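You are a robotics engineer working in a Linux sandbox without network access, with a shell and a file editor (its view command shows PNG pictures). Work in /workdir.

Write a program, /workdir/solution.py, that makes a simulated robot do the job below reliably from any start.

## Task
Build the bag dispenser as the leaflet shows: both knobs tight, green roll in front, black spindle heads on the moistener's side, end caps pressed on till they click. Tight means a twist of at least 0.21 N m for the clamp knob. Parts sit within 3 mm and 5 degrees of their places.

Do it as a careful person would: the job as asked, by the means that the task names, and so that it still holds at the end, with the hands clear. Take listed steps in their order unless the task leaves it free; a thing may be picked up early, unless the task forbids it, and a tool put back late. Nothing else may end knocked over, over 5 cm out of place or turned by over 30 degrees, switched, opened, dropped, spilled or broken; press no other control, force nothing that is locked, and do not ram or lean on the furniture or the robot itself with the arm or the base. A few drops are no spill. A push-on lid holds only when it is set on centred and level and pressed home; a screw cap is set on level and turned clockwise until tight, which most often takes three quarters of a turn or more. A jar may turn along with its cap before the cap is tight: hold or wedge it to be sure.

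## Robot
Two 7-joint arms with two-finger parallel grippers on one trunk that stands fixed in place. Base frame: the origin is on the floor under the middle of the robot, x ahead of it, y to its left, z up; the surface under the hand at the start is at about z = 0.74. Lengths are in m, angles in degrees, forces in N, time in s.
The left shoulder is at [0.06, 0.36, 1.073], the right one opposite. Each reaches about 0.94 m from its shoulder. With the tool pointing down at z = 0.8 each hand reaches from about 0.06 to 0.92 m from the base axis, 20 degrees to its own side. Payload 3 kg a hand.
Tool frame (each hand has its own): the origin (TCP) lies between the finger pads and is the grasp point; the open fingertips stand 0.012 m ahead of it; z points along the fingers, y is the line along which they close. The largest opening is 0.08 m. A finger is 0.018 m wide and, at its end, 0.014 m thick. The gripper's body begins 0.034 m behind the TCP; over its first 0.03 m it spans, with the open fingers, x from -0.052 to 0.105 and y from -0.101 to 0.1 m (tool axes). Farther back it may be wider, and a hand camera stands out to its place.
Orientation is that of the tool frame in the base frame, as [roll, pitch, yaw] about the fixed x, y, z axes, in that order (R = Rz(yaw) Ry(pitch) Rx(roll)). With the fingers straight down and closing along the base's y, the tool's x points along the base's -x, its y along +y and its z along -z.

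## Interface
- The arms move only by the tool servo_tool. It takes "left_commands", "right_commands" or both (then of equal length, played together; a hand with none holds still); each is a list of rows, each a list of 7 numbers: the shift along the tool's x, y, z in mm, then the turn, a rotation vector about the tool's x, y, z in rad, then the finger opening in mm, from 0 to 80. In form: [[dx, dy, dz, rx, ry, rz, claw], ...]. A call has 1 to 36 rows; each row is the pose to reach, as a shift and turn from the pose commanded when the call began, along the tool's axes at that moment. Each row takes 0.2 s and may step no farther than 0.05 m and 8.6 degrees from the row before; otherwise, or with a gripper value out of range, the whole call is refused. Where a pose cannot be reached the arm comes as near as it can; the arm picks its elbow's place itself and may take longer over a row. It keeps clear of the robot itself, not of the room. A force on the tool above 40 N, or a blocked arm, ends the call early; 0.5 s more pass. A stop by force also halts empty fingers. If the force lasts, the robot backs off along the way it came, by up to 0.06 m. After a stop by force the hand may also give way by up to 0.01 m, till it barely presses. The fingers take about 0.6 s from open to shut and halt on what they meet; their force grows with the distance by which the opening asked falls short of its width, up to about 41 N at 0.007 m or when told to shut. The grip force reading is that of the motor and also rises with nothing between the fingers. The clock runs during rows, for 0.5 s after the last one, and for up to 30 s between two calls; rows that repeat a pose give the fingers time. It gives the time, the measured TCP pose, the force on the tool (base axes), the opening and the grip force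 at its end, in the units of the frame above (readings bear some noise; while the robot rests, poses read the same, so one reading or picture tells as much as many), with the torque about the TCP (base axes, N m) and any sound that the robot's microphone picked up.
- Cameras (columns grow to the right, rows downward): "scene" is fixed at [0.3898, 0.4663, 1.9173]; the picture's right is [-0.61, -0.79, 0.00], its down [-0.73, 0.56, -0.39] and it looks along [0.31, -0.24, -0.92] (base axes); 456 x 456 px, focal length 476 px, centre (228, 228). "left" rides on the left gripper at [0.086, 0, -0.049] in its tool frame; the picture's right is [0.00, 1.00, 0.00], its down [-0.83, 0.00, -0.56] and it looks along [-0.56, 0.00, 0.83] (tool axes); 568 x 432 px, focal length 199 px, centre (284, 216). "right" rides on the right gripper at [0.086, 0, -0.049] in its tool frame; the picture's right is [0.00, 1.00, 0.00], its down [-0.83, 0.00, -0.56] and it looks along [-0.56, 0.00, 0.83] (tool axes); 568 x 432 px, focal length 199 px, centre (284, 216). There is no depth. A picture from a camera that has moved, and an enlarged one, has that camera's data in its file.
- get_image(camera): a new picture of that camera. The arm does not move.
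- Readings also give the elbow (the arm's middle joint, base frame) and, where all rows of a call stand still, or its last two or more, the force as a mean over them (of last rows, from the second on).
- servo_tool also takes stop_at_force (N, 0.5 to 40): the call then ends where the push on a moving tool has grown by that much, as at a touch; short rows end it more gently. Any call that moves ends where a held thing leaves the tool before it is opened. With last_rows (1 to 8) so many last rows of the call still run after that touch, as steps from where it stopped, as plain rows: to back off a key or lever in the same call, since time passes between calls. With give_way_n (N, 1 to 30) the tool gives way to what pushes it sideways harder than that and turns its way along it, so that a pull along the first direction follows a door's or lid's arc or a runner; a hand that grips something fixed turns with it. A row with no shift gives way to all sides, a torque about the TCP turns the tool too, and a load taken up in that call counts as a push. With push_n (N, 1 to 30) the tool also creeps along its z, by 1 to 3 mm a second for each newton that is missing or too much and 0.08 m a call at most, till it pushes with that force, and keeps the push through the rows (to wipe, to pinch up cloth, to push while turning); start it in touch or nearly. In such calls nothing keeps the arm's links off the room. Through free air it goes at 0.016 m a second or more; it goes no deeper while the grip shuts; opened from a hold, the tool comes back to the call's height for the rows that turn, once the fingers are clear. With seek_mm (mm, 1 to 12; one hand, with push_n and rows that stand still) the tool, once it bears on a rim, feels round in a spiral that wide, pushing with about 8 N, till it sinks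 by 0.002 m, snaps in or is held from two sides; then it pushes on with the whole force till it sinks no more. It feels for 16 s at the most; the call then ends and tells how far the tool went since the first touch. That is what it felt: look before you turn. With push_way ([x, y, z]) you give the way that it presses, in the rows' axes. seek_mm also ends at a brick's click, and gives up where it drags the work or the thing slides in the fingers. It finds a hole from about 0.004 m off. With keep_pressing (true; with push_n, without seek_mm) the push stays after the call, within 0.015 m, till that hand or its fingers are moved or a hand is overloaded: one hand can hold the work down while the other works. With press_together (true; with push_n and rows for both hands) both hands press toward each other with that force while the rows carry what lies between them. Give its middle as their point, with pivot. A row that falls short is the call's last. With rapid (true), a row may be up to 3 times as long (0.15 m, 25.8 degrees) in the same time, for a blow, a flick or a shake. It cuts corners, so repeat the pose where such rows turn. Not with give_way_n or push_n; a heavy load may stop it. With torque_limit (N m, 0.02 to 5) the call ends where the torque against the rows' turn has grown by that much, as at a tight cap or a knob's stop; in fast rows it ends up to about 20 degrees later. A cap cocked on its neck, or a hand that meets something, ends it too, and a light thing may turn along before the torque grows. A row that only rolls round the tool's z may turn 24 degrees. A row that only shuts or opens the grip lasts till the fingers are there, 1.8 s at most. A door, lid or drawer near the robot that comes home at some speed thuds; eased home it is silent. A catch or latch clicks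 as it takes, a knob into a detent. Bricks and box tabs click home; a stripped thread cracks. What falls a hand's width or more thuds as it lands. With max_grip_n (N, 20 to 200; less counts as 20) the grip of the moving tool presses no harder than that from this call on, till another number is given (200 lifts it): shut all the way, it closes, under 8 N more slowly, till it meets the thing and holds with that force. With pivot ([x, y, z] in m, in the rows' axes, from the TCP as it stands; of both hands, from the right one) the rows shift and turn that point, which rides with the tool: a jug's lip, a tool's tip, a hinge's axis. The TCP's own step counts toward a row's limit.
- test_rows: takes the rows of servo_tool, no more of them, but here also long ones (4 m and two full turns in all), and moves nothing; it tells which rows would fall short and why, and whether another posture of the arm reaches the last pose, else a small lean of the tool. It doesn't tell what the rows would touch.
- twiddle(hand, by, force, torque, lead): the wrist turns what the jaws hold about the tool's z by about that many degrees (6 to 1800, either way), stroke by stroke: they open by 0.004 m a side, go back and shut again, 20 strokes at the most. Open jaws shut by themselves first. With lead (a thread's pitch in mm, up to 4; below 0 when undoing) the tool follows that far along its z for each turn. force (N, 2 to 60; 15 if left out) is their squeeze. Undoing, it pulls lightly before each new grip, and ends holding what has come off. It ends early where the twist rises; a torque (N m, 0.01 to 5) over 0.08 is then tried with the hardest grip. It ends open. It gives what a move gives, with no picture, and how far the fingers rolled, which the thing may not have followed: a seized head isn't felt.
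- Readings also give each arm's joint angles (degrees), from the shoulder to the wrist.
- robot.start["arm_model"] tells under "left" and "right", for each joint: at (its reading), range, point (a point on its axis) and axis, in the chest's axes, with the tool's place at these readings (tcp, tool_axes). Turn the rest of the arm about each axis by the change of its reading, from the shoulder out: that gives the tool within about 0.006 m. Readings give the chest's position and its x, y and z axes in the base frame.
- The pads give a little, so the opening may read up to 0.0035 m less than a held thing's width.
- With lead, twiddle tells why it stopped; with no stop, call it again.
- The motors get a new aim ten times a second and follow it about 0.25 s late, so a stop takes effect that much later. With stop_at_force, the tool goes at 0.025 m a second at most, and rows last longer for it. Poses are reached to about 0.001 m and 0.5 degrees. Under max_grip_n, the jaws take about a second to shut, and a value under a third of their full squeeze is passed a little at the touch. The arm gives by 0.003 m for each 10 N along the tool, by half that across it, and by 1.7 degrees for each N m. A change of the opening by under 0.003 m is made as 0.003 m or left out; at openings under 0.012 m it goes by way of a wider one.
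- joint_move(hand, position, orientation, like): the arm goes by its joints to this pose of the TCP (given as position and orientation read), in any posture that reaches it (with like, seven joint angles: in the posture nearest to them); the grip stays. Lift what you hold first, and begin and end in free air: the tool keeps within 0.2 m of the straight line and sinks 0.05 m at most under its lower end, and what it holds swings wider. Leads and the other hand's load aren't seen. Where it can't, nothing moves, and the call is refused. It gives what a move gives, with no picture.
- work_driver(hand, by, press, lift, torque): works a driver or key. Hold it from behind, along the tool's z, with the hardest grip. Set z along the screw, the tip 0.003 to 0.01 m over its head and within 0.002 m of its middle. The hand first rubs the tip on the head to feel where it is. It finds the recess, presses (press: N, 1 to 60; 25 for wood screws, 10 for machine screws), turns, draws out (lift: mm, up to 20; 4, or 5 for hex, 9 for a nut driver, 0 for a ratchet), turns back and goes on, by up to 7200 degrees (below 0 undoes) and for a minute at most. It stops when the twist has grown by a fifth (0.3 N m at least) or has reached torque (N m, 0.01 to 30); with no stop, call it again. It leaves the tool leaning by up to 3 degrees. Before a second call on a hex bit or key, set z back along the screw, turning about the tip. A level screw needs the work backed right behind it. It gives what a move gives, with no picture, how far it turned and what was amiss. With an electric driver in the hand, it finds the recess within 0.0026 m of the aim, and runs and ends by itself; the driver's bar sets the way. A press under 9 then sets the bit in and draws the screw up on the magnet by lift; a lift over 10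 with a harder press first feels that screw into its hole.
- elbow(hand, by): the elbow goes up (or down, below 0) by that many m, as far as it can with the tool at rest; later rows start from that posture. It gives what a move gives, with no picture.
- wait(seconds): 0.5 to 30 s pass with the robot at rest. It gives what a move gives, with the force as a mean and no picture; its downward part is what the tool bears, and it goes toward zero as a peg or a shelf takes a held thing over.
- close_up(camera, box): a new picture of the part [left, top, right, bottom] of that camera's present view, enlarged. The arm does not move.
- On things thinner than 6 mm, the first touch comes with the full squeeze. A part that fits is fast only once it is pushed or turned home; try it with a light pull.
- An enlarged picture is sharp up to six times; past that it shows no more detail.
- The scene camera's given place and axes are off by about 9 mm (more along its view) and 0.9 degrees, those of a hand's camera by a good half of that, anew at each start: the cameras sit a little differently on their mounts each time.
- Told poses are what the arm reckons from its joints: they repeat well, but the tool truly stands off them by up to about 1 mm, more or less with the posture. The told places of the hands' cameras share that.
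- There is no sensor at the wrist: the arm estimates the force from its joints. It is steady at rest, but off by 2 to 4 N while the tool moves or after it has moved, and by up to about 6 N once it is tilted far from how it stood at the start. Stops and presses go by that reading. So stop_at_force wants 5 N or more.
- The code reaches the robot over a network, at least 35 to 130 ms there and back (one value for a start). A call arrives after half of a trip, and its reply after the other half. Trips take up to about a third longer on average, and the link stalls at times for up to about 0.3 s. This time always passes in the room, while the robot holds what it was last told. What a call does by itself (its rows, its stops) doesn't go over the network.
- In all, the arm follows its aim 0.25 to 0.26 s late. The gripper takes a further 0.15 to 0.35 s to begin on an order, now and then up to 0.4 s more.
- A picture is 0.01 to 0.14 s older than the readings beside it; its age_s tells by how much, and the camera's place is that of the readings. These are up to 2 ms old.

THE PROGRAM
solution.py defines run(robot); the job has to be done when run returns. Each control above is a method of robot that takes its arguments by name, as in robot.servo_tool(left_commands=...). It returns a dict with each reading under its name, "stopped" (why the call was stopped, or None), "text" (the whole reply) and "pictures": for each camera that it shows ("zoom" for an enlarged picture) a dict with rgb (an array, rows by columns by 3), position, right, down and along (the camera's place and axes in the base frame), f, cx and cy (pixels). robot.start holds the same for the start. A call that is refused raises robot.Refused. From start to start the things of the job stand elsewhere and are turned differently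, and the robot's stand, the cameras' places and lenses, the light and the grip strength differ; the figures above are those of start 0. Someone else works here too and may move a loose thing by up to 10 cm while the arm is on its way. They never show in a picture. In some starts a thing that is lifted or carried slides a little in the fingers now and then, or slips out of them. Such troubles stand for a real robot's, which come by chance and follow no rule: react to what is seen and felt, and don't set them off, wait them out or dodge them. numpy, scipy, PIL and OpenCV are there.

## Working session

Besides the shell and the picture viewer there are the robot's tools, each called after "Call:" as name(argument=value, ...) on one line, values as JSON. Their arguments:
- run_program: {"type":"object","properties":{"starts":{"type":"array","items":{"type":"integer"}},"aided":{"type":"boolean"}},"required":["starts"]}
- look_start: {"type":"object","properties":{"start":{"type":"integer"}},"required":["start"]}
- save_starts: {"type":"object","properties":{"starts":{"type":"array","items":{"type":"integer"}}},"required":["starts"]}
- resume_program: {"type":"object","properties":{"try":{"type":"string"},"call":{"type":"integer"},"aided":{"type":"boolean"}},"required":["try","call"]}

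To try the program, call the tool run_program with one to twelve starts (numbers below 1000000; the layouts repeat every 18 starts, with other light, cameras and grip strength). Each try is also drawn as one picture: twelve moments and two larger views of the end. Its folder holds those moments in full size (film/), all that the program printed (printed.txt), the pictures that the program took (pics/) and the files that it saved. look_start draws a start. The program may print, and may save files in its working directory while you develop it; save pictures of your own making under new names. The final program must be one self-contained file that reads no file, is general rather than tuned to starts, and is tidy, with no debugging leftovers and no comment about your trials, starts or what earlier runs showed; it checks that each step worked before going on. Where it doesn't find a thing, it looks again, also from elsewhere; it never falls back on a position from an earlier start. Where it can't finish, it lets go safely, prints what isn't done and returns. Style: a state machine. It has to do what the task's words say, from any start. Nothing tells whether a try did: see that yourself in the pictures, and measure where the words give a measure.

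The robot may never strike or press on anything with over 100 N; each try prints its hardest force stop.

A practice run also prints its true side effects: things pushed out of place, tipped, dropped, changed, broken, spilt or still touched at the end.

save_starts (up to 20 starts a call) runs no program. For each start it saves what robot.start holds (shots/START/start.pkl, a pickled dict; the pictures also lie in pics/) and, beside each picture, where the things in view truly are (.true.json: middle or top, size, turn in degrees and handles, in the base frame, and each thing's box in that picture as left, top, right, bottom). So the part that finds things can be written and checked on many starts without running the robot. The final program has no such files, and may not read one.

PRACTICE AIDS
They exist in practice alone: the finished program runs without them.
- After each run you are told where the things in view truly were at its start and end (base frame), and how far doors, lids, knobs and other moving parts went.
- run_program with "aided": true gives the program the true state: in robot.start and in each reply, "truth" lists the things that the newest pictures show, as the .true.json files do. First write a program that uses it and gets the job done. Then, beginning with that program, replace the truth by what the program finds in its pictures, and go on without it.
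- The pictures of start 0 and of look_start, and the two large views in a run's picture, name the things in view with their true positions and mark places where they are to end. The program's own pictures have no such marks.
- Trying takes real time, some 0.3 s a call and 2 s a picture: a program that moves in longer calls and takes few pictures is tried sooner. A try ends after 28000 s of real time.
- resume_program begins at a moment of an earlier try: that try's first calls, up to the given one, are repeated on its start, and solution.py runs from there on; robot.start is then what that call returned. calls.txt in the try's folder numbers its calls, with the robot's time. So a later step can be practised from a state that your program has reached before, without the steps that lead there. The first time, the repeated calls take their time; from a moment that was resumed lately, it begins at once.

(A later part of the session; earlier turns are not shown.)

```bash
cd /workdir; cat src/a_core.py src/b_shape.py
```

```text
"""Builds the bag dispenser of the leaflet with two arms.

The parts are found by colour, measured by fitting edge models to the hand cameras' pictures,
and put together by a state machine in which every step is checked before the next one begins.
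Lengths are in metres and angles in degrees; the part drawings are in millimetres.
"""
import collections
import functools
import heapq
import itertools
import math

import cv2
import numpy as np
from scipy.spatial.transform import Rotation

MM = 0.001
TABLE = 0.74
HANDS = ("left", "right")
X, Y, Z = np.eye(3)
CLOUD_STEP = 0.006
FAR = 0.02


# ---------------------------------------------------------------- geometry

def rot(axis, degrees):
    return Rotation.from_rotvec(np.asarray(axis, float) * np.radians(degrees)).as_matrix()


def frame(position=(0, 0, 0), axes=np.eye(3)):
    pose = np.eye(4)
    pose[:3, :3], pose[:3, 3] = axes, position
    return pose


def inv(pose):
    return frame(-pose[:3, :3].T @ pose[:3, 3], pose[:3, :3].T)


def apply(pose, points):
    return np.asarray(points, float) @ pose[:3, :3].T + pose[:3, 3]


def shifted(pose, shift):
    return frame(pose[:3, 3] + shift, pose[:3, :3])


def twist(values):
    return frame(values[:3], Rotation.from_rotvec(values[3:]).as_matrix())


def untwist(pose):
    return np.r_[pose[:3, 3], Rotation.from_matrix(pose[:3, :3]).as_rotvec()]


def gap(a, b):
    """Distance and angle between two poses."""
    change = untwist(inv(a) @ b)
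    return np.linalg.norm(change[:3]), np.degrees(np.linalg.norm(change[3:]))


def unit(vector):
    return vector / (np.linalg.norm(vector, axis=-1, keepdims=True) + 1e-12)


def wrap(degrees, period=360.0):
    return (degrees + period / 2) % period - period / 2


def heading(vector):
    return np.degrees(np.arctan2(vector[1], vector[0]))


def flat(x, y, yaw, z=TABLE):
    return frame((x, y, z), rot(Z, yaw))


def drawn(x, y, z, yaw=0.0):
    """A pose given in the millimetres of a drawing."""
    return flat(x * MM, y * MM, yaw, z * MM)


def circle(axis, count):
    """Unit vectors all round an axis."""
    first = unit(np.cross(axis, Z if abs(axis[2]) < 0.9 else X))
    angle = np.linspace(0, 2 * np.pi, count, endpoint=False)[:, None]
    return np.cos(angle) * first + np.sin(angle) * np.cross(axis, first)


def shares(length, step):
    """Evenly spread fractions of a length, without its ends, as a column."""
    count = int(length / step + 0.6)
    return (np.arange(count)[:, None] + 1) / (count + 1)


# ---------------------------------------------------------------- solids and shapes

class Box:
    def __init__(self, low, high, colour):
        self.low, self.high = np.minimum(low, high) * MM, np.maximum(low, high) * MM
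        self.colour = colour

    def distance(self, points):
        beyond = np.maximum(self.low - points, points - self.high)
        return np.linalg.norm(beyond.clip(0), axis=1) + beyond.max(1).clip(None, 0)

    def cuts(self, points, rays, margin):
        near, far = (self.low - margin - points) / rays, (self.high + margin - points) / rays
        return np.minimum(near, far).max(1).clip(0) < np.maximum(near, far).min(1).clip(None, 1)

    def cloud(self):
        """Points along the twelve edges."""
        steps = [np.linspace(a, b, int((b - a) / CLOUD_STEP) + 2) for a, b in zip(self.low, self.high)]
        grid = np.stack(np.meshgrid(*steps), axis=-1).reshape(-1, 3)
        return grid[(np.isclose(grid, self.low) | np.isclose(grid, self.high)).sum(1) > 1]


class Rod:
    def __init__(self, start, end, radius, colour, bore=0.0):
        self.start, along = np.array(start) * MM, (np.array(end) - start) * MM
        self.axis, self.length = unit(along), np.linalg.norm(along)
        self.radius, self.bore, self.colour = radius * MM, bore * MM, colour

    def _split(self, vectors):
        height = vectors @ self.axis
        return height, vectors - height[:, None] * self.axis

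    def distance(self, points):
        height, radial = self._split(points - self.start)
        away = np.linalg.norm(radial, axis=1)
        sideways = np.maximum(away - self.radius, self.bore - away) if self.bore else away - self.radius
        beyond = np.c_[sideways, np.maximum(-height, height - self.length)]
        return np.linalg.norm(beyond.clip(0), axis=1) + beyond.max(1).clip(None, 0)

    def cuts(self, points, rays, margin):
        (height, radial), (climb, way) = self._split(points - self.start), self._split(rays)
        speed = (way ** 2).sum(1) + 1e-15
        middle = -(radial * way).sum(1) / speed
        half = np.sqrt((middle ** 2 - ((radial ** 2).sum(1) - (self.radius + margin) ** 2) / speed).clip(0))
        near, far = (-margin - height) / (climb + 1e-12), (self.length + margin - height) / (climb + 1e-12)
        enter = np.maximum(middle - half, np.minimum(near, far)).clip(0)
        return enter < np.minimum(middle + half, np.maximum(near, far)).clip(None, 1)

    def cloud(self):
        heights = np.linspace(0, self.length, int(self.length / CLOUD_STEP / 2) + 2)
        spokes = self.radius * circle(self.axis, max(8, int(2 * np.pi * self.radius / CLOUD_STEP)))
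        return (self.start + heights[:, None, None] * self.axis + spokes).reshape(-1, 3)

    def flanks(self, eye, step):
        """The two lines along which the rod's side turns away from an eye."""
        toward = self._split((eye - self.start)[None])[1][0]
        ratio = min(self.radius / np.linalg.norm(toward), 1.0)
        middles = self.start + shares(self.length / MM, step) * self.length * self.axis
        for sign in (1, -1):
            normal = ratio * unit(toward) + sign * np.sqrt(1 - ratio ** 2) * np.cross(self.axis, unit(toward))
            yield np.stack(np.broadcast_arrays(middles + self.radius * normal, self.axis, normal), axis=1)


class Shape:
    """A thing as edges to look for in a picture and as coloured solids that take up room."""

    def __init__(self, step=2.0):
        self.step = step
        self.edges = np.zeros((0, 4, 3))
        self.solids, self.rounds = [], []

    def _add(self, points, tangents, face_a, face_b):
        rows = np.stack(np.broadcast_arrays(points * MM, tangents, face_a, face_b), axis=1)
        self.edges = np.concatenate([self.edges, rows])

    def line(self, a, b, face_a, face_b):
        self._add(a + shares(np.linalg.norm(b - a), self.step) * (b - a), unit(b - a), face_a, face_b)

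    def rim(self, centre, axis, radius, side=1):
        """A circular edge of a face that looks along axis; side is -1 for a hole."""
        radial = circle(axis, max(16, int(3 * np.pi * radius / self.step)))
        self._add(np.array(centre) + radius * radial, np.cross(axis, radial), axis, side * radial)

    def outline(self, corners, axis, low, high):
        """The edges of a counter-clockwise outline that is drawn out along a coordinate axis."""
        normal, first, second = np.roll(np.eye(3), -axis, axis=0)
        corners = np.array([u * first + v * second for u, v in corners])
        sides = unit(np.cross(np.roll(corners, -1, axis=0) - corners, normal))
        for k, corner in enumerate(corners):
            after = corners[(k + 1) % len(corners)]
            self.line(corner + low * normal, after + low * normal, -normal, sides[k])
            self.line(corner + high * normal, after + high * normal, normal, sides[k])
            self.line(corner + low * normal, corner + high * normal, sides[k - 1], sides[k])

    def fill(self, low, high, colour=None):
        self.solids.append(Box(low, high, colour))

    def box(self, low, high, colour=None):
        self.outline([low[:2], (high[0], low[1]), high[:2], (low[0], high[1])], 2, low[2], high[2])
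        self.fill(low, high, colour)

    def rod(self, start, end, radius, colour=None, rims=(0, 0), bore=0.0):
        """A cylinder; rims tells by how much each end's edge is rounded off, or None to leave it out."""
        rod = Rod(start, end, radius, colour, bore)
        for centre, axis, rounding in ((start, -rod.axis, rims[0]), (end, rod.axis, rims[1])):
            if rounding is not None:
                self.rim(centre - rounding * axis, axis, radius - rounding)
        self.solids.append(rod)
        self.rounds.append(rod)

    def cloud(self):
        return np.vstack([solid.cloud() for solid in self.solids])

    def bounds(self):
        return Box(self.cloud.min(0) / MM, self.cloud.max(0) / MM, None)

    def radius(self):
        return np.linalg.norm(self.bounds.high - self.bounds.low) / 2

    def colours(self):
        return sorted({solid.colour for solid in self.solids if solid.colour})

    def distance(self, points, colour=None):
        return np.min([solid.distance(points) for solid in self.solids if colour in (None, solid.colour)], axis=0)

    def seen_from(self, eye):
        """Points, tangents and outward normals (zero on creases) of the edges that face an eye."""
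        points, tangents, face_a, face_b = self.edges.transpose(1, 0, 2)
        front_a, front_b = ((face * (eye - points)).sum(1) > 0 for face in (face_a, face_b))
        outward = (face_a + face_b) * (front_a != front_b)[:, None]
        found = [np.stack([points, tangents, outward], axis=1)[front_a | front_b]]
        found += [flank for rod in self.rounds for flank in rod.flanks(eye, self.step)]
        return np.concatenate(found).transpose(1, 0, 2)

    def hides(self, points, eye, margin):
        """Which points are hidden from an eye by the solids, grown by a margin."""
        rays = eye - points
        rays[np.abs(rays) < 1e-9] = 1e-9
        hidden = self.bounds.cuts(points, rays, abs(margin))
        if hidden.any():
            hidden[hidden] = np.any([solid.cuts(points[hidden], rays[hidden], margin) for solid in self.solids], axis=0)
        return hidden


def clearance(shape, pose, other, other_pose):
    """The distance between two shapes, up to FAR; below zero where they overlap."""
    least = FAR
    for a, b, change in ((shape, other, inv(other_pose) @ pose), (other, shape, inv(pose) @ other_pose)):
        points = apply(change, a.cloud)
        points = points[((points > b.bounds.low - FAR) & (points < b.bounds.high + FAR)).all(1)]
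        if len(points):
            least = min(least, b.distance(points).min())
    return least


# ---------------------------------------------------------------- drawings

BASE_TOP, FOOT_TOP, WALL_TOP = 8.0, 5.0, 85.0
STUD, WALL, RING = 115.0, 62.5, (116.0, -61.5)
HOLE, NOTCH, NOTCH_FLOOR, LAP = (36.0, 48.0), 72.0, 65.0, 10.0
SLOT, SLOT_FLOOR = 28.0, 8.0


def draw_base():
    shape = Shape(3)
    shape.outline([(-141.2, -87.2), (141.2, -87.2), (141.2, 87.2), (-141.2, 87.2)], 2, 0, BASE_TOP - 0.2)
    shape.fill((-141, -87, 0), (141, 87, BASE_TOP - 0.2), "grey")
    shape.step = 1.5
    for side in (1, -1):
        shape.rod((side * STUD, 0, BASE_TOP), (side * STUD, 0, 28), 4, rims=(None, 0.4))
        for y in (24, -24):
            shape.rod((side * 83, y, BASE_TOP), (side * 83, y, 14), 3, rims=(None, None))
    shape.rod((*RING, BASE_TOP), (*RING, 14), 24.5, "black", bore=20.6)
    shape.rim((*RING, 14), Z, 20.6, -1)
    return shape


def draw_cheek():
    shape = Shape(2)
    inner, outer = NOTCH - 3.1, NOTCH + 3.1
    half = [(83, 0), (83, WALL_TOP), (outer, WALL_TOP), (outer, NOTCH_FLOOR), (inner, NOTCH_FLOOR), (inner, WALL_TOP)]
    shape.outline(half + [(-y, z) for y, z in half[::-1]], 0, -2.5, 2.5)
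    shape.fill((-2.5, -83, 0), (2.5, 83, NOTCH_FLOOR), "green")
    shape.fill((-2.5, -inner, 0), (2.5, inner, WALL_TOP), "green")
    shape.box((-13.5, -34, 0), (70.5, 34, FOOT_TOP), "green")
    for side in (1, -1):
        shape.fill((-2.5, side * outer, 0), (2.5, side * 83, WALL_TOP), "green")
        shape.rim((20.5, side * 24, FOOT_TOP), Z, 3.4, -1)
        for y in (HOLE[0], -HOLE[0]):
            shape.rim((side * 2.5, y, HOLE[1]), side * X, 6.7, -1)
    shape.rim((STUD - WALL, 0, FOOT_TOP), Z, 4.45, -1)
    return shape


def draw_knob():
    shape = Shape(1.5)
    shape.rod((0, 0, 17.8), (0, 0, 31), 14.7, "black", rims=(0, 0.4))
    shape.rod((0, 0, 0), (0, 0, 17.8), 8.9, "black", rims=(0, None))
    return shape


def draw_spindle():
    shape = Shape(2)
    shape.rod((-20, 0, 0), (0, 0, 0), 11.7, "black")
    shape.rod((0, 0, 0), (140, 0, 0), 6, "grey", rims=(0, None))
    shape.rim((145.8, 0, 0), X, 2.5)
    shape.fill((140, -2, -2), (145.5, 2, 2))
    return shape


def draw_roll(colour):
    shape = Shape(2.5)
    shape.rod((-56, 0, 0), (56, 0, 0), 25.8, colour, rims=(0.3, 0.3))
    for side in (1, -1):
        shape.rim((side * 56, 0, 0), side * X, 9.3, -1)
    return shape


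def draw_cap():
    shape = Shape(1.2)
    shape.rod((-10, 0, 0), (10, 0, 0), 11.2, "orange", rims=(0.2, 0.2))
    shape.rim((10, 0, 0), X, 7.2, -1)
    return shape


def draw_plate(top, thickness, colour):
    """A plate with two laps in its lower edge; top is the right half of its upper edge, from the end inward."""
    shape = Shape(2)
    inner, outer, height = WALL - 3.1, WALL + 3.1, top[0][1]
    half = [(inner, 0), (inner, LAP), (outer, LAP), (outer, 0), (78, 0)] + top
    shape.outline([(z, -x) for x, z in half] + [(z, x) for x, z in half[::-1]], 1, -thickness / 2, thickness / 2)
    shape.fill((-78, -thickness / 2, LAP), (78, thickness / 2, height), colour)
    for low, high in ((-78, -outer), (-inner, inner), (outer, 78)):
        shape.fill((low, -thickness / 2, 0), (high, thickness / 2, height), colour)
    return shape


def draw_tongue():
    shape = draw_plate([(78, 32), (38.7, 32), (35, 46), (25, 46), (21.3, 32)], 4.6, None)
    for side in (1, -1):
        shape.fill((side * 25, -2.3, 0), (side * 35, 2.3, 46))
    return shape


def draw_moistener():
    shape = Shape(1.5)
    shape.rod((0, 0, 0), (0, 0, 27.5), 20, "blue", rims=(0.7, 0.7))
    shape.rod((0, 0, 27.5), (0, 0, 32.5), 15, "yellow", rims=(None, 0.4))
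    return shape


def draw_rest():
    shape = Shape(3)
    shape.box((-55, -52, 0), (55, 52, 7), "wood")
    for x in (-55, 45):
        for low, high in ((-52, -37), (-23, 23), (37, 52)):
            shape.box((x, low, 7), (x + 10, high, 28), "wood")
    return shape


def draw_block(with_notice):
    shape = Shape(3)
    shape.box((-87.5, -50, 0), (87.5, 50, 20), "wood")
    if with_notice:
        shape.box((-78, SLOT - 2.5, 20), (78, SLOT + 2.5, 83), "grey")
    return shape


def draw_leaflet():
    shape = Shape(8)
    shape.box((0, -210, 0), (4, 210, 310))
    shape.fill((0, -210, 0), (4, 210, 30), "grey")
    return shape


@functools.cache
def draw_hand(opening, with_camera):
    """The gripper in the tool's frame, at a finger opening in whole millimetres."""
    shape = Shape()
    for side in (1, -1):
        for inner, outer, width, back, front in ((0, 15, 9, -8, 12), (4, 19, 10, -15, -8), (6, 27, 10.5, -40, -15)):
            shape.fill((-width, side * (opening / 2 + inner), back), (width, side * (opening / 2 + outer), front))
    shape.fill((-17, -101, -50), (17, 101, -34))
    shape.fill((-23, -101, -110), (23, 101, -50))
    if with_camera:
        shape.fill((-52, -15, -82), (-23, 15, -45))
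        shape.fill((23, -10, -105), (80, 10, -72))
        shape.fill((74, -22, -85), (106, 22, -46))
        shape.rod((0, 0, -110), (0, 0, -230), 48)
    return shape
```

```bash
cd /workdir; cat src/c_vision.py src/d_arm.py
```

```text
# ---------------------------------------------------------------- things

class Kind:
    def __init__(self, name, shape, *rests):
        """Each rest is a way to lie: axes, height over the table, and the turns about the vertical to be tried."""
        self.name, self.shape = name, shape
        self.rests = [(frame((0, 0, lift * MM - (shape.cloud @ axes[2]).min()), axes), yaws) for axes, lift, yaws in rests]


LEVEL = np.eye(3)
ALL_ROUND, HALF_ROUND, NO_TURN = range(0, 360, 6), range(0, 180, 10), (0,)
BASE = Kind("base", draw_base(), (LEVEL, 0, ALL_ROUND))
CHEEK = Kind("cheek", draw_cheek(), (LEVEL, 0, ALL_ROUND))
KNOB = Kind("knob", draw_knob(), (LEVEL, 0, NO_TURN))
SPINDLE = Kind("spindle", draw_spindle(), (LEVEL, 14.3, ALL_ROUND))
RED_ROLL = Kind("red roll", draw_roll("red"), (LEVEL, 0, HALF_ROUND))
GREEN_ROLL = Kind("green roll", draw_roll("green"), (LEVEL, 0, HALF_ROUND))
CAP = Kind("end cap", draw_cap(), (LEVEL, 0, HALF_ROUND))
TONGUE = Kind("tongue bar", draw_tongue())
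NOTICE = Kind("notice plate", draw_plate([(78, 75)], 5, "grey"))
MOISTENER = Kind("moistener", draw_moistener(), (LEVEL, 0, NO_TURN))
REST = Kind("spindle rest", draw_rest(), (LEVEL, 0, HALF_ROUND))
BLOCK = Kind("plate block", draw_block(False))
FULL_BLOCK = Kind("plate block", draw_block(True), (LEVEL, 0, ALL_ROUND))
LEAFLET = Kind("leaflet", draw_leaflet(), (rot(Y, 30), 0, range(-30, 31, 3)))


class Part:
    def __init__(self, kind, pose):
        self.kind, self.shape, self.pose = kind, kind.shape, pose
        self.holder = None
        self.riders = []
        self.support = 0.0

    @property
    def middle(self):
        return apply(self.pose, (self.shape.bounds.low + self.shape.bounds.high) / 2)

    def move_to(self, pose):
        """Takes along the parts that sit on this one."""
        for rider in self.riders:
            rider.pose = pose @ inv(self.pose) @ rider.pose
        self.pose = pose

    def hides(self, points, eye):
        back = inv(self.pose)
        return self.shape.hides(apply(back, points), apply(back, eye), -0.75 * MM)

    def overlaps(self, other):
        return clearance(self.shape, self.pose, other.shape, other.pose) < -2 * MM


# ---------------------------------------------------------------- pictures

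OPPONENT = np.array([[0.577, 0.577, 0.577], [1.06, -1.06, 0], [0.61, 0.61, -1.22]], np.float32)
CELL = 0.004
AREA = ((0.46, -0.56), (1.12, 0.76))


class View:
    """One picture of a hand camera, with the pose of the tool that took it."""

    def __init__(self, arm, picture):
        self.arm, self.tool, self.hand = arm, arm.pose, draw_hand(round(arm.opening / MM), False)
        self.focal, self.centre = picture["f"], np.array([picture["cx"], picture["cy"]]) - 0.5
        self.rgb = np.asarray(picture["rgb"])

    @property
    def camera(self):
        return self.tool @ self.arm.mount

    def shades(self):
        return cv2.GaussianBlur(self.rgb.astype(np.float32) @ OPPONENT.T, (0, 0), 0.7)

    @property
    def tones(self):
        return np.log(cv2.GaussianBlur(self.rgb.astype(np.float32), (0, 0), 0.5) + 3)

    def masks(self):
        """Where each colour shows, judged against the table's own tone."""
        tones = self.tones - self.arm.table_tone
        red, yellow, light = tones[..., 0] - tones[..., 1], tones[..., 1] - tones[..., 2], tones.mean(2)
        green, blue = (red < -0.3) & (yellow > -0.05), (red < -0.3) & (yellow < -0.33)
        plain = (red + yellow < -0.14 - 0.4 * (light + 0.45).clip(-0.4, 0)) & ~green & ~blue
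        return {"green": green, "blue": blue, "grey": plain & (light > -0.3), "black": plain & (light < -0.3),
                "red": (red > 0.3) & (yellow < 0.35 * red + 0.05),
                "orange": (red > -0.02) & (red < 0.7) & (yellow > 0.5 - 0.5 * light),
                "wood": (red > -0.08) & (red < 0.45) & (yellow > 0.11) & (yellow < 0.5 - 0.5 * light),
                "yellow": (red > -0.25) & (red < 0.1) & (yellow > 0.3) & (light > -0.2),
                "table": (np.abs(red) < 0.1) & (np.abs(yellow) < 0.15)}

    def mask(self, colours):
        return np.any([self.masks[colour] for colour in colours], axis=0).astype(np.float32)

    def past_hand(self):
        """The pixels that look past the hand."""
        height, width = self.rgb.shape[:2]
        pixels = np.stack(np.meshgrid(np.arange(2, width, 4), np.arange(2, height, 4)), axis=-1)
        far = apply(self.arm.mount, np.insert((pixels.reshape(-1, 2) - self.centre) / self.focal, 2, 1, axis=1))
        blocked = self.hand.hides(far, self.arm.mount[:3, 3], 3 * MM).reshape(pixels.shape[:2])
        return cv2.resize(blocked.astype(np.uint8), (width, height), interpolation=cv2.INTER_NEAREST) == 0

    def project(self, points):
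        """Pixels of points, the points in the camera's frame, and which of them lie within the picture."""
        local = apply(inv(self.camera), points)
        ahead = local[:, 2] > 0.02
        local[~ahead, 2] = 1
        pixels = self.focal * local[:, :2] / local[:, 2:] + self.centre
        return pixels, local, ahead & ((pixels > 3) & (pixels < np.array(self.rgb.shape[1::-1]) - 4)).all(1)

    def shows(self, points, things):
        """The same, without the points that the hand or a thing hides."""
        pixels, local, seen = self.project(points)
        seen[seen] = ~self.hand.hides(apply(inv(self.tool), points[seen]), self.arm.mount[:3, 3], 1.5 * MM)
        for thing in things:
            seen[seen] = ~thing.hides(points[seen], self.camera[:3, 3])
        return pixels, local, seen


def sample(image, pixels):
    pixels = pixels.astype(np.float32)
    return cv2.remap(image, pixels[..., 0], pixels[..., 1], cv2.INTER_LINEAR, borderMode=cv2.BORDER_REPLICATE)


def pick(image, pixels):
    columns, rows = np.round(pixels).astype(int).T
    return image[rows, columns]


def table_tone(views):
    points = np.stack(np.meshgrid(np.arange(0.6, 0.9, 0.01), np.arange(-0.4, 0.5, 0.01), [TABLE]), -1).reshape(-1, 3)
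    found = []
    for view in views:
        pixels, _, seen = view.shows(points, [])
        found.append(pick(view.tones, pixels[seen]))
    return np.median(np.vstack(found), axis=0)


# ---------------------------------------------------------------- measuring by edges

ON_TABLE = np.array([0.01, 0.01, 0, 0, 0, 0.15])
IN_HAND = np.array([0.003, 0.0005, 0.003, 0.015, 0.1, 0.015])
ANY_WAY = np.array([0.004, 0.004, 0.004, 0.06, 0.06, 0.06])
MOUNT_PLAY = np.array([0.005, 0.005, 0.005, 0.01, 0.01, 0.01])
ROUGH, FINE = (6, 5, 4, 3, 2, 1.5), (2.5, 2, 1.4, 1, 0.7, 0.5)


def nearest_edges(view, pixels, normals, spread, paint, outline):
    """Offset and strength of the likeliest edge along each normal; an outline should have its paint inside."""
    reach = int(min(40, 2.5 * spread.max())) + 1
    steps = np.arange(-reach - 2, reach + 3)
    along = pixels[:, None] + steps[:, None] * normals[:, None]
    sideways = (normals[:, ::-1] * (-1.5, 1.5))[:, None]
    profile = sum(sample(view.shades, along + k * sideways) for k in (-1, 0, 1)) / 3
    slope = np.linalg.norm(profile[:, 2:] - profile[:, :-2], axis=2)
    before, middle, after = slope[:, :-2], slope[:, 1:-1], slope[:, 2:]
    strength = (middle >= before) * (middle > after) * (middle > 3.5) * middle ** 2 / (middle ** 2 + 60)
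    if paint is not None:
        inside = sample(paint, along)
        strength[outline] *= 0.35 + 0.65 * (inside[:, :-4] - inside[:, 4:]).clip(0)[outline]
    best = (strength * np.exp(-0.5 * (steps[2:-2] / spread[:, None]) ** 2)).argmax(1)
    a, b, c, strength = (values[np.arange(len(best)), best] for values in (before, middle, after, strength))
    return steps[2:-2][best] + 0.5 * (a - c) / np.minimum(a - 2 * b + c, -1e-6), strength


def edge_readings(view, part, things, spread):
    """A part's visible edge points, the pixels per metre by which they move, and where the picture has them."""
    points, tangents, outward = part.shape.seen_from(apply(inv(part.pose), view.camera[:3, 3]))
    points = apply(part.pose, points)
    pixels, local, seen = view.shows(points, things)
    if seen.sum() < 4:
        return None
    into_camera = view.camera[:3, :3].T @ part.pose[:3, :3]
    local, outward = local[seen], outward[seen] @ into_camera.T
    plane = np.cross(local, tangents[seen] @ into_camera.T)
    plane *= np.where((plane * outward).sum(1) < 0, -1, 1)[:, None] / (np.hypot(*plane[:, :2].T)[:, None] + 1e-12)
    scale = view.focal / local[:, 2]
    spread = np.maximum(spread * MM * scale, 1.0)
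    paint = view.mask(part.shape.colours) if part.shape.colours else None
    offsets, strength = nearest_edges(view, pixels[seen], plane[:, :2], spread, paint, outward.any(1))
    return points[seen], plane * scale[:, None] @ view.camera[:3, :3].T, offsets, strength, spread


def leverage(handle, points, gradients):
    """How the offsets change with a small twist in the frame of handle."""
    gradients = gradients @ handle[:3, :3]
    return np.c_[gradients, np.cross(apply(inv(handle), points), gradients)]


def fit(parts, views, things, spreads=FINE, play=ON_TABLE, arms=()):
    """Moves the parts, and the camera mounts of the arms given, until drawn and pictured edges agree."""
    members = [(k, member) for k, part in enumerate(parts) for member in (part, *part.riders)]
    things = list(dict.fromkeys([member for _, member in members] + list(things)))
    plays = np.concatenate([IN_HAND if part.holder else play for part in parts] + [MOUNT_PLAY] * len(arms))
    moved, owners, hits = np.zeros(len(plays)), np.zeros(0), np.zeros(0)
    for spread in spreads:
        handles = [part.holder.pose if part.holder else frame(part.middle) for part in parts]
        blocks = []
        for view, (number, (k, member)) in itertools.product(views, enumerate(members)):
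            readings = edge_readings(view, member, things, spread)
            if readings:
                rows = np.zeros((len(readings[0]), len(parts) + len(arms), 6))
                rows[:, k] = leverage(handles[k], *readings[:2])
                if view.arm in arms:
                    rows[:, len(parts) + arms.index(view.arm)] = -leverage(view.camera, *readings[:2])
                blocks.append((rows.reshape(len(rows), -1) * plays, *readings[2:], np.full(len(rows), number)))
        if not blocks:
            break
        rows, offsets, strength, widths, owners = map(np.concatenate, zip(*blocks))
        step = np.zeros(len(plays))
        for _ in range(6):
            misses = 2 * (offsets - rows @ step) / widths
            weights = 0.4 * strength / (1 + misses ** 2) ** 2 / np.maximum(widths, 1.4) ** 2
            step = np.linalg.solve((rows.T * weights) @ rows + np.eye(len(step)), rows.T @ (weights * offsets) - moved)
        moved += step
        hits = (np.abs(misses) < 1.6) * np.minimum(strength / 0.3, 1)
        twists = [twist(values) for values in (step * plays).reshape(-1, 6)]
        for part, handle, change in zip(parts, handles, twists):
            part.move_to(handle @ change @ inv(handle) @ part.pose)
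        for arm, change in zip(arms, twists[len(parts):]):
            arm.mount = arm.mount @ change
    for number, (_, member) in enumerate(members):
        own = owners == number
        member.support = hits[own].sum() / (own.sum() + 10) * painted(member, views, things)


def painted(part, views, things):
    """The share of a part's visible body that has its colours."""
    clouds = [solid.cloud() for solid in part.shape.solids if solid.colour]
    if not clouds:
        return 1.0
    points = apply(part.pose, np.vstack([0.7 * cloud + 0.3 * cloud.mean(0) for cloud in clouds]))
    found = []
    for view in views:
        pixels, _, seen = view.shows(points, [thing for thing in things if thing is not part])
        found.extend(pick(view.mask(part.shape.colours), pixels[seen]))
    return np.mean(found) if found else 0.0


# ---------------------------------------------------------------- finding by colour

TableTop = collections.namedtuple("TableTop", "front right left")


def footprints(things):
    """For each cell of the table, the distance to the nearest of the things."""
    free = np.ones(np.ceil(np.diff(AREA, axis=0)[0] / CELL).astype(int) + (60, 0), np.uint8)
    for thing in things:
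        for solid in thing.shape.solids:
            cells = np.round((apply(thing.pose, solid.cloud())[:, :2] - AREA[0]) / CELL).astype(np.int32)
            cv2.fillConvexPoly(free, cv2.convexHull(cells[:, ::-1].copy()), 0)
    return cv2.distanceTransform(free, cv2.DIST_L2, 5) * CELL


class Overview:
    """Several views thrown onto level planes over the table, where things are looked for by their colours."""

    def __init__(self, views, top=None):
        self.views = views
        self.grid = np.stack(np.meshgrid(*(np.arange(a, b, CELL) for a, b in zip(*AREA)), indexing="ij"), axis=-1)
        self.maps = {}
        self.top = top or self.table_top()

    def evidence(self, colour, height):
        """For each cell at a height, the share of the views in which it has a colour."""
        key = colour, round(height / CELL)
        if key not in self.maps:
            points = np.insert(self.grid.reshape(-1, 2), 2, TABLE + key[1] * CELL, axis=1)
            votes, looks = np.zeros((2, len(points)), np.float32)
            for view in self.views:
                pixels, local, seen = view.project(points)
                weights = pick(view.past_hand, pixels[seen]) * 0.09 / (local[seen] ** 2).sum(1)
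                votes[seen] += weights * pick(view.masks[colour], pixels[seen])
                looks[seen] += weights
            self.maps[key] = (votes / (looks + 0.1)).reshape(self.grid.shape[:2])
        return self.maps[key]

    def table_top(self):
        xs, ys = self.grid[:, 0, 0], self.grid[0, :, 1]
        cover = self.evidence("table", 0)[:, np.abs(ys) < 0.3].mean(1)
        front = xs[np.argmax(cover > 0.6 * cover.max())]
        sides = ys[self.evidence("table", 0)[xs > front].mean(0) > 0.3]
        return TableTop(front, sides.min(), sides.max())

    def stencils(self, shape, rest):
        """Slices through a shape: each asks for its colour inside, and for none of it just outside."""
        span = int(np.linalg.norm(apply(rest, shape.cloud)[:, :2], axis=1).max() / CELL) + 5
        cells = np.mgrid[-span:span + 1, -span:span + 1].reshape(2, -1).T * CELL
        for colour in shape.colours:
            heights = np.concatenate([apply(rest, solid.cloud())[:, 2] for solid in shape.solids if solid.colour == colour])
            levels = heights.min() + np.ptp(heights) * np.array([0.04, 0.45, 0.85] if np.ptp(heights) > 0.025 else [0.5])
            beside = np.inf
            for height in levels:
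                away = shape.distance(apply(inv(rest), np.insert(cells, 2, height, axis=1)), colour)
                beside = np.minimum(beside, away)
                inside, outside = away < 1.5 * MM, (beside > 3 * MM) & (beside < 12 * MM)
                stencil = (inside / inside.sum() - 0.6 * outside / outside.sum()) / len(levels) / len(shape.colours)
                yield self.evidence(colour, height), stencil.reshape(2 * span + 1, -1).astype(np.float32)

    def peaks(self, shape, rest, yaws, count, allowed):
        stencils = list(self.stencils(shape, rest))
        size = len(stencils[0][1])
        best, best_yaw = np.zeros((2, *self.grid.shape[:2]), np.float32)
        for yaw in yaws:
            turn = cv2.getRotationMatrix2D((size // 2, size // 2), yaw, 1)
            score = sum(cv2.filter2D(evidence, -1, cv2.warpAffine(stencil, turn, (size, size)), borderType=cv2.BORDER_REPLICATE)
                        for evidence, stencil in stencils)
            best_yaw[score > best], best = yaw, np.maximum(best, score)
        best[~allowed] = 0
        for _ in range(count):
            cell = np.unravel_index(best.argmax(), best.shape)
            if best[cell] > 0.1:
                yield flat(*self.grid[cell], best_yaw[cell]) @ rest
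            best[np.linalg.norm(self.grid - self.grid[cell], axis=2) < 0.025] = 0

    def find(self, kind, count, things):
        """The likeliest parts of a kind that stand clear of the things already known."""
        x, y = self.grid.transpose(2, 0, 1)
        inset = 0.2 if kind is LEAFLET else 0.0
        allowed = (x > self.top.front + 1.5 * inset) & (y > self.top.right + inset) & (y < self.top.left - inset)
        allowed &= footprints([thing for thing in things if thing.kind not in (BASE, REST)])[:len(x)] > 0
        guesses = []
        for rest, yaws in kind.rests:
            for pose in self.peaks(kind.shape, rest, yaws, count + 2, allowed):
                guess = Part(kind, pose)
                fit([guess], self.views, things, ROUGH)
                guesses.append(guess)
        found = []
        for guess in sorted(guesses, key=lambda part: -part.support):
            if guess.support > 0.15 and not any(guess.overlaps(thing) for thing in things + found):
                found.append(guess)
        return found[:count]


# ---------------------------------------------------------------- arms

DOWN = np.diag([-1.0, 1.0, -1.0])
MOUNT = frame((0.086, 0, -0.0492), Rotation.from_euler("ZYX", [90, 0, -34.22], degrees=True).as_matrix())
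WRIST_BACK, WRIST_ASIDE, STRETCH, HALF_TURN = 0.207, 0.088, 0.712, 154.0


class Trouble(Exception):
    """A step has not worked out."""


class Lost(Trouble):
    def __init__(self, part):
        super().__init__(f"the {part.kind.name} is not where it was thought to be")
        self.part = part


def posture(position, turn, lean=(0, 0, 0)):
    """A tool pose: pointing down, turned about the vertical, then leant by a rotation vector in degrees."""
    return frame(position, Rotation.from_rotvec(np.radians(lean)).as_matrix() @ rot(Z, turn) @ DOWN)


def lean_of(pose):
    return unit(np.cross(-Z, pose[:3, 2])) * np.degrees(np.arccos(np.clip(-pose[2, 2], -1, 1)))


class Arm:
    def __init__(self, robot, name):
        self.robot, self.name = robot, name
        self.side = 1 if name == "left" else -1
        self.shoulder = np.array([0.06, 0.36 * self.side, 1.073])
        self.other = None
        self.mount, self.table_tone = MOUNT, None
        self.load = self.width = self.pose = None
        self.read(robot.start)
        self.claw = min(self.opening / MM, 80.0)

    def read(self, reply):
        axes = Rotation.from_euler("xyz", reply[self.name + "_orientation"], degrees=True).as_matrix()
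        before, self.pose = self.pose, frame(reply[self.name + "_position"], axes)
        self.opening = reply[self.name + "_gripper_width"]
        self.force = np.array(reply[self.name + "_contact_force"])
        self.torque = np.array(reply[self.name + "_torque"])
        if self.load:
            self.load.move_to(self.pose @ inv(before) @ self.load.pose)

    def call(self, control, **arguments):
        try:
            reply = getattr(self.robot, control)(**arguments)
        except self.robot.Refused as refusal:
            raise Trouble(f"{control} was refused: {refusal}") from refusal
        self.read(reply)
        self.other.read(reply)
        return reply

    def hand(self, opening=None):
        return draw_hand(round((self.opening if opening is None else opening) / MM), True)

    def middle_turn(self, pose):
        return heading(pose[:3, 3] - self.shoulder) - 45 * self.side

    def turn_of(self, pose):
        """The tool's turn about the vertical, counted so that it does not jump within the wrist's range."""
        upright = Rotation.from_rotvec(-np.radians(lean_of(pose))).as_matrix() @ pose[:3, :3]
        return self.middle_turn(pose) + wrap(heading(-upright[:, 0]) - self.middle_turn(pose))

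    def strain(self, pose):
        """How near a pose is to the limits of the arm; it is in reach below 1."""
        fingers = pose[:3, 2]
        flange = pose[:3, 3] - WRIST_BACK * fingers - self.shoulder
        wrist = flange - WRIST_ASIDE * unit(flange - (flange @ fingers) * fingers)
        return max(1 + (np.linalg.norm(wrist) - STRETCH) / 0.04,
                   1 + (abs(self.turn_of(pose) - self.middle_turn(pose)) - HALF_TURN) / 30, 0)

    def between(self, start, goal, step=0.03, swing=6.5):
        """Poses from start to goal that begin and end gently and turn the way that the wrist can."""
        first, last = (np.r_[pose[:3, 3], self.turn_of(pose), lean_of(pose)] for pose in (start, goal))
        change = last - first
        needed = max(np.linalg.norm(change[:3]) / step, np.linalg.norm(change[3:]) / swing)
        speeds = np.ones(int(needed) + 2)
        speeds[[0, -1]] = 0.5
        rows = first + np.cumsum(speeds)[:, None] / speeds.sum() * change
        return [posture(row[:3], row[3], row[4:]) for row in rows]

    def rows(self, poses, origin):
        twists = [untwist(inv(origin) @ pose) for pose in poses]
        return [[*(values[:3] / MM).tolist(), *values[3:].tolist(), float(self.claw)] for values in twists]

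    def play(self, poses, origin=None, **options):
        """Runs through poses, counted from where the hand is or was last told to be; gives the last reply."""
        origin = self.pose if origin is None else origin
        while True:
            angles = [gap(origin, pose)[1] for pose in poses[:36]]
            count = next((k for k, angle in enumerate(angles) if angle > 165), len(angles))
            reply = self.call("servo_tool", **{self.name + "_commands": self.rows(poses[:count], origin)}, **options)
            origin, poses = poses[count - 1], poses[count:]
            if reply["stopped"] or not poses:
                return reply

    def move(self, *goals, step=0.03):
        """Goes through free air."""
        corners = (self.pose, *goals)
        reply = self.play([pose for a, b in zip(corners, goals) for pose in self.between(a, b, step)])
        distance, angle = gap(self.pose, goals[-1])
        if reply["stopped"] or distance > 0.006 or angle > 3:
            raise Trouble(f"the {self.name} hand did not get there: {reply['stopped'] or 'out of reach'}")

    def settle(self, goal, within=0.25 * MM):
        """Takes out what a move has left over."""
        for _ in range(3):
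            distance, angle = gap(self.pose, goal)
            if distance < within and angle < 0.2:
                break
            self.move(goal)

    def feel(self, shift, force, step=1.5 * MM):
        """Goes straight on slowly and stops at a touch; gives the reply."""
        count = int(np.linalg.norm(shift) / step) + 1
        return self.play([shifted(self.pose, shift * (k + 1) / count) for k in range(count)], stop_at_force=force)

    def set_claw(self, claw):
        self.claw = float(np.clip(claw, 0, 80))
        return self.play([self.pose] * 3)

    def look(self, centre=None, radius=0.0):
        """A whole picture, or an enlarged one that holds a ball about a point."""
        if centre is None:
            return View(self, self.robot.get_image(camera=self.name)["pictures"][self.name])
        local = apply(inv(self.pose @ self.mount), centre)
        half_size = np.array([284.0, 216.0])
        scale = 199 / max(local[2], 0.02)
        half = half_size * np.clip(scale * radius / half_size[1], 1 / 6, 1)
        middle = np.clip(half_size + scale * local[:2], half, 2 * half_size - half)
        box = [*(middle - half).tolist(), *(middle + half).tolist()]
        return View(self, self.robot.close_up(camera=self.name, box=box)["pictures"]["zoom"])
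```

```bash
cd /workdir; cat src/e_world.py src/f_handling.py
```

```text
# ---------------------------------------------------------------- the table and what stands on it

STOCK = ((BASE, 1), (LEAFLET, 1), (CHEEK, 2), (RED_ROLL, 1), (GREEN_ROLL, 1), (FULL_BLOCK, 1),
         (MOISTENER, 1), (SPINDLE, 2), (REST, 1), (KNOB, 2), (CAP, 2))
SURVEY = ((0.66, 0.46, 0), (0.74, 0.38, 140), (0.72, 0.20, 20), (0.66, 0.06, 75))
SURVEY_MIDDLE, SURVEY_HEIGHT = 0.1, 0.98
SURE = 0.3


class World:
    """What is known of the things on the table, and how the hands get about between them."""

    def __init__(self, robot):
        self.left, self.right = self.arms = [Arm(robot, name) for name in HANDS]
        self.left.other, self.right.other = self.right, self.left
        self.things = []
        self.base = self.top = None

    def all_of(self, kind):
        return [thing for thing in self.things if thing.kind is kind]

    def loose(self, kind):
        return [thing for thing in self.all_of(kind) if thing not in self.base.riders]

    def tour(self, shift=0.0):
        """Pictures of the whole table from both hands."""
        views = []
        for arm in (self.right, self.left):
            self.park(arm.other)
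            for x, aside, turn in SURVEY:
                place = (x - shift, SURVEY_MIDDLE + arm.side * (aside + shift), SURVEY_HEIGHT)
                self.travel(arm, posture(place, -turn * arm.side))
                views.append(arm.look())
        return views

    def take_stock(self, views):
        """Finds every thing and the true places of the cameras; gives the kinds that were not all found."""
        for arm in self.arms:
            arm.table_tone = table_tone([view for view in views if view.arm is arm])
        fit(Overview(views).find(BASE, 1, []), views, [], (8, 6, 5, 4, 3, 2, 2), arms=self.arms)
        overview = Overview(views)
        self.top, self.things = overview.top, []
        for kind, count in STOCK:
            self.things += overview.find(kind, count, self.things)
        missing = [kind for kind, count in STOCK if len(self.all_of(kind)) < count]
        if not missing:
            parts = [thing for thing in self.things if thing.kind is not LEAFLET]
            fit(parts, views, self.things, (3, 2, 1.5, 1.5), arms=self.arms)
            self.base = self.all_of(BASE)[0]
            self.unpack(self.all_of(FULL_BLOCK)[0])
        return missing

    def unpack(self, full):
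        block = Part(BLOCK, full.pose)
        block.riders = [Part(kind, full.pose @ drawn(0, side * SLOT, SLOT_FLOOR)) for kind, side in ((NOTICE, 1), (TONGUE, -1))]
        self.things = [thing for thing in self.things if thing is not full] + [block] + block.riders

    def distance(self, shape, pose, skip=()):
        """How far a shape at a pose keeps from every thing, up to FAR."""
        middle = apply(pose, (shape.bounds.low + shape.bounds.high) / 2)
        return min([clearance(shape, pose, thing.shape, thing.pose) for thing in self.things if thing not in skip
                    and np.linalg.norm(thing.middle - middle) < shape.radius + thing.shape.radius + FAR], default=FAR)

    def room(self, arm, tool, opening, skip=()):
        """How far a hand at a pose keeps from the things and the table."""
        hand = arm.hand(opening)
        return min(self.distance(hand, tool, skip), apply(tool, hand.cloud)[:, 2].min() - TABLE + 2 * MM)

    def room_laden(self, arm, tool):
        room = self.room(arm, tool, max(arm.opening, arm.claw * MM), [arm.load])
        if arm.load:
            pose = tool @ inv(arm.pose) @ arm.load.pose
            height = apply(pose, arm.load.shape.cloud)[:, 2].min() - TABLE
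            room = min(room, height, self.distance(arm.load.shape, pose, [arm.load]))
        return room

    def travel(self, arm, goal, claw=None):
        """Takes a hand and its load to a pose, as high over the things between as it has to be."""
        arm.claw = arm.claw if claw is None else min(claw, 80.0)
        ends = arm.pose, goal
        wanted = [min(0.012, self.room_laden(arm, end) - 1 * MM) for end in ends]
        for height in max(end[2, 3] for end in ends) + np.arange(0, 0.2, 0.02):
            up, over = (shifted(end, (height - end[2, 3]) * Z) for end in ends)
            crossing = arm.between(up, over, 0.015, 6)
            needs = [min(0.012, *(room + np.linalg.norm(pose[:3, 3] - end[:3, 3]) / 4 for room, end in zip(wanted, ends)))
                     for pose in crossing]
            if all(self.room_laden(arm, pose) >= need for pose, need in zip(crossing, needs)):
                break
        arm.move(*[pose for pose, end in ((up, arm.pose), (over, goal)) if gap(pose, end)[0] > 2 * MM], goal)

    def park(self, arm):
        goal = posture((0.48, 0.52 * arm.side, 1.03), 0)
        if gap(arm.pose, goal)[0] > 0.02:
            self.travel(arm, goal)

    def visit(self, arm, goal, claw=None):
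        """Travels, once the other hand is out of the way."""
        nearest = min(arm.side * (pose[1, 3] - arm.other.pose[1, 3]) for pose in (arm.pose, goal))
        if nearest < 0.36 and not arm.other.load:
            self.park(arm.other)
        self.travel(arm, goal, claw)

    def measure(self, arm, part, spreads=ROUGH[2:] + FINE[2:], play=ON_TABLE):
        """Looks closely at a part from where the hand is; tells whether it is there."""
        before = part.pose
        fit([part], [arm.look(part.middle, 1.1 * part.shape.radius + 0.008)], self.things, spreads, play)
        if part.support < SURE:
            part.move_to(before)
        return part.support >= SURE


# ---------------------------------------------------------------- picking and placing

Grip = collections.namedtuple("Grip", "pose width spare cost")
Plan = collections.namedtuple("Plan", "arm grip pick place")
HOVER = 0.065


def grips(points, closing, width, spare, tilts=(0, 12, -12, 25, -25, 40, -40)):
    """Grips from above on points of a drawing, the first point being the best, with the camera on either side."""
    found = []
    for (rank, point), sign, tilt in itertools.product(enumerate(points), (1, -1), tilts):
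        fingers = rot(closing, tilt) @ -Z
        axes = np.column_stack([np.cross(sign * closing, fingers), sign * closing, fingers])
        found.append(Grip(frame(np.array(point) * MM, axes), width * MM, spare * MM, 0.4 * rank))
    return found


ROLL_GRIPS = [grip._replace(spare=spare * MM, cost=grip.cost + cost) for spare, cost in ((14, 0), (6, 0.2))
              for grip in grips([(0, 0, 5), (-14, 0, 5), (14, 0, 5)], Y, 51.6, 0, (0, 12, -12))]
GRIPS = {
    CHEEK: grips([(0, 0, 75), (0, 20, 75), (0, -20, 75), (0, 40, 75), (0, -40, 75)], X, 5, 28),
    KNOB: grips([(0, 0, 30)], Y, 29.5, 16),
    SPINDLE: grips([(-12.5, 0, 6)], Y, 23.5, 14),
    RED_ROLL: ROLL_GRIPS,
    GREEN_ROLL: ROLL_GRIPS,
    CAP: grips([(-2, 0, 6)], Y, 22.4, 16),
    NOTICE: grips([(0, 0, 65)], Y, 5, 18),
    TONGUE: grips([(0, 0, 27.5)], Y, 4.6, 18),
    MOISTENER: grips([(0, 0, 23)], Y, 40, 14),
}
ROUND_ABOUT = {KNOB: Z, MOISTENER: Z, SPINDLE: X, CAP: X, RED_ROLL: X, GREEN_ROLL: X}
REVERSIBLE = (RED_ROLL, GREEN_ROLL, TONGUE)


def alike(kind, pose):
    """The poses in which a part looks and works the same."""
    axis, turns = ROUND_ABOUT.get(kind), [np.eye(3)]
    if axis is not None:
        upright = np.degrees(np.arctan2(-pose[2, 1], pose[2, 2])) if axis is X else 0.0
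        turns = [rot(axis, upright + angle) for angle in range(0, 360, 15)]
    if kind in REVERSIBLE:
        turns += [turn @ rot(Z, 180) for turn in turns]
    return [pose @ frame(axes=turn) for turn in turns]


class Handler(World):
    """Takes parts up, carries them and puts them down."""

    def ranked(self, arm, tools, extras=itertools.repeat(0.0)):
        """The tool poses that are in reach, cheapest first."""
        found = []
        for tool, extra in zip(tools, extras):
            if tool[2, 2] < -0.6:
                strain = arm.strain(tool)
                if strain < 1:
                    found.append((extra + np.linalg.norm(lean_of(tool)) / 35 + strain + abs(arm.turn_of(tool) - arm.middle_turn(tool)) / 500, tool))
        return sorted(found, key=lambda option: option[0])

    def first_clear(self, arm, options, opening, skip=(), needs=None):
        """The cheapest option that the hand can come down to."""
        best = np.inf, None
        for cost, tool in options:
            if cost >= best[0]:
                break
            room = min(self.room(arm, tool @ drawn(0, 0, -back), opening, skip) for back in (0, 15, 35))
            cost += 60 * max(0.0, 0.005 - room)
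            if room > 1.5 * MM and cost < best[0] and (needs is None or needs(arm, tool)):
                best = cost, tool
        return best

    def picks(self, arm, part, grip):
        tools = [pose @ grip.pose for pose in alike(part.kind, part.pose)]
        if part.kind is not CHEEK:
            return self.ranked(arm, tools)
        swings = (0, 10, -10, 20, -20, 30, -30, 38, -38)
        return self.ranked(arm, [tools[0] @ frame(axes=rot(grip.pose[:3, :3].T @ Y, swing)) for swing in swings],
                           [abs(swing) / 40 for swing in swings])

    def yielding(self, part):
        """A roll next to a roll makes way for a finger that comes down between them."""
        rolls = self.loose(RED_ROLL) + self.loose(GREEN_ROLL)
        return [roll for roll in rolls if roll is not part] if part in rolls else []

    def choose(self, part, target, arms=None, options=None, needs=None):
        """The best hand and grip with which a part can be taken from where it is and put at a target."""
        drafts = []
        for arm, grip in itertools.product(arms or self.arms, options or GRIPS[part.kind]):
            picks = self.picks(arm, part, grip)
            places = picks and self.ranked(arm, [pose @ grip.pose for pose in alike(part.kind, target)])
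            if places:
                drafts.append((grip.cost + picks[0][0] + places[0][0], arm, grip, picks, places))
        best, yielding = (np.inf, None), self.yielding(part)
        for bound, arm, grip, picks, places in sorted(drafts, key=lambda draft: draft[0]):
            if bound < best[0]:
                cost_there, place = self.first_clear(arm, places, grip.width + 0.004, [part], needs)
                if cost_there == np.inf:
                    continue
                cost_here, pick = self.first_clear(arm, picks, grip.width + grip.spare)
                if pick is None and yielding and grip.spare < 0.01:
                    cost_here, pick = self.first_clear(arm, [(cost + 2, tool) for cost, tool in picks], grip.width + grip.spare, yielding)
                if grip.cost + cost_here + cost_there < best[0]:
                    best = grip.cost + cost_here + cost_there, Plan(arm, grip, pick, place)
        return best[1]

    def grasp(self, part, plan):
        """Looks once more from above, closes on a part and lifts it."""
        arm, grip = plan.arm, plan.grip
        relative = inv(part.pose) @ plan.pick
        self.visit(arm, plan.pick @ drawn(0, 0, -HOVER / MM), (grip.width + grip.spare) / MM)
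        before = part.pose
        if not self.measure(arm, part) or gap(before, part.pose)[0] > 0.012:
            raise Lost(part)
        tool = part.pose @ relative
        arm.move(tool @ drawn(0, 0, -35), tool, step=0.015)
        arm.settle(tool, 0.6 * MM)
        arm.set_claw(0)
        if not -0.005 < arm.opening - grip.width < 0.003:
            raise Lost(part)
        for carrier in self.things:
            carrier.riders = [rider for rider in carrier.riders if rider is not part]
        arm.load, part.holder, arm.width = part, arm, arm.opening
        if part.kind is CHEEK:
            part.pose = arm.pose @ inv(grip.pose)
        sunk = max(0.0, TABLE - apply(part.pose, part.shape.cloud)[:, 2].min())
        arm.move(shifted(arm.pose, (0.035 + sunk) * Z), step=0.01)
        self.check_load(arm, ROUGH[1:] + FINE[2:])

    def check_load(self, arm, spreads=ROUGH[3:] + FINE[2:]):
        """Measures how a part sits in the fingers."""
        if arm.opening < arm.width - 2.5 * MM or not self.measure(arm, arm.load, spreads):
            raise Lost(arm.load)

    def release(self, arm, spare=0.005):
        """Opens a little and draws the hand back."""
        arm.set_claw((arm.opening + 2 * MM + spare) / MM)
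        if arm.load:
            arm.load.holder, arm.load = None, None
        arm.move(arm.pose @ drawn(0, 0, -HOVER / MM), step=0.015)

    def tool_for(self, arm, target, like):
        """The tool pose nearest to a given one that puts the load at a target."""
        tools = [pose @ inv(arm.load.pose) @ arm.pose for pose in alike(arm.load.kind, target)]
        return min(tools, key=lambda tool: gap(tool, like)[1])

    def free_spots(self, part, pose, keep_off=()):
        """Places on the table for a part, nearest first, away from all else and from the base's way."""
        here = pose[:2, 3]
        places = [np.array([x, y]) for x in np.arange(self.top.front + 0.05, 0.9, 0.025) for y in np.arange(-0.4, 0.56, 0.025)]
        for place in sorted(places, key=lambda place: np.linalg.norm(place - here)):
            spot = shifted(pose, np.r_[place - here, 0])
            if (apply(spot, part.shape.cloud)[:, 0].min() > self.top.front + 0.025 and self.distance(part.shape, spot, [part]) >= FAR
                    and all(clearance(part.shape, spot, self.base.shape, way) >= FAR for way in keep_off)):
                yield spot

    def put_down(self, arm, spot, like):
        tool = self.tool_for(arm, spot, like)
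        self.visit(arm, shifted(tool, 0.025 * Z))
        self.check_load(arm)
        tool = self.tool_for(arm, spot, like)
        arm.move(shifted(tool, 0.005 * Z), step=0.01)
        arm.feel(-0.006 * Z, 7)
        part = arm.load
        self.release(arm, 0.012)
        part.pose = spot
        if not self.measure(arm, part):
            raise Lost(part)

    def set_aside(self, part, keep_off):
        for spot in itertools.islice(self.free_spots(part, part.pose, keep_off), 0, 40, 2):
            plan = self.choose(part, spot)
            if plan:
                self.grasp(part, plan)
                return self.put_down(plan.arm, spot, plan.place)
        raise Trouble(f"there is no place to set the {part.kind.name} aside")
```

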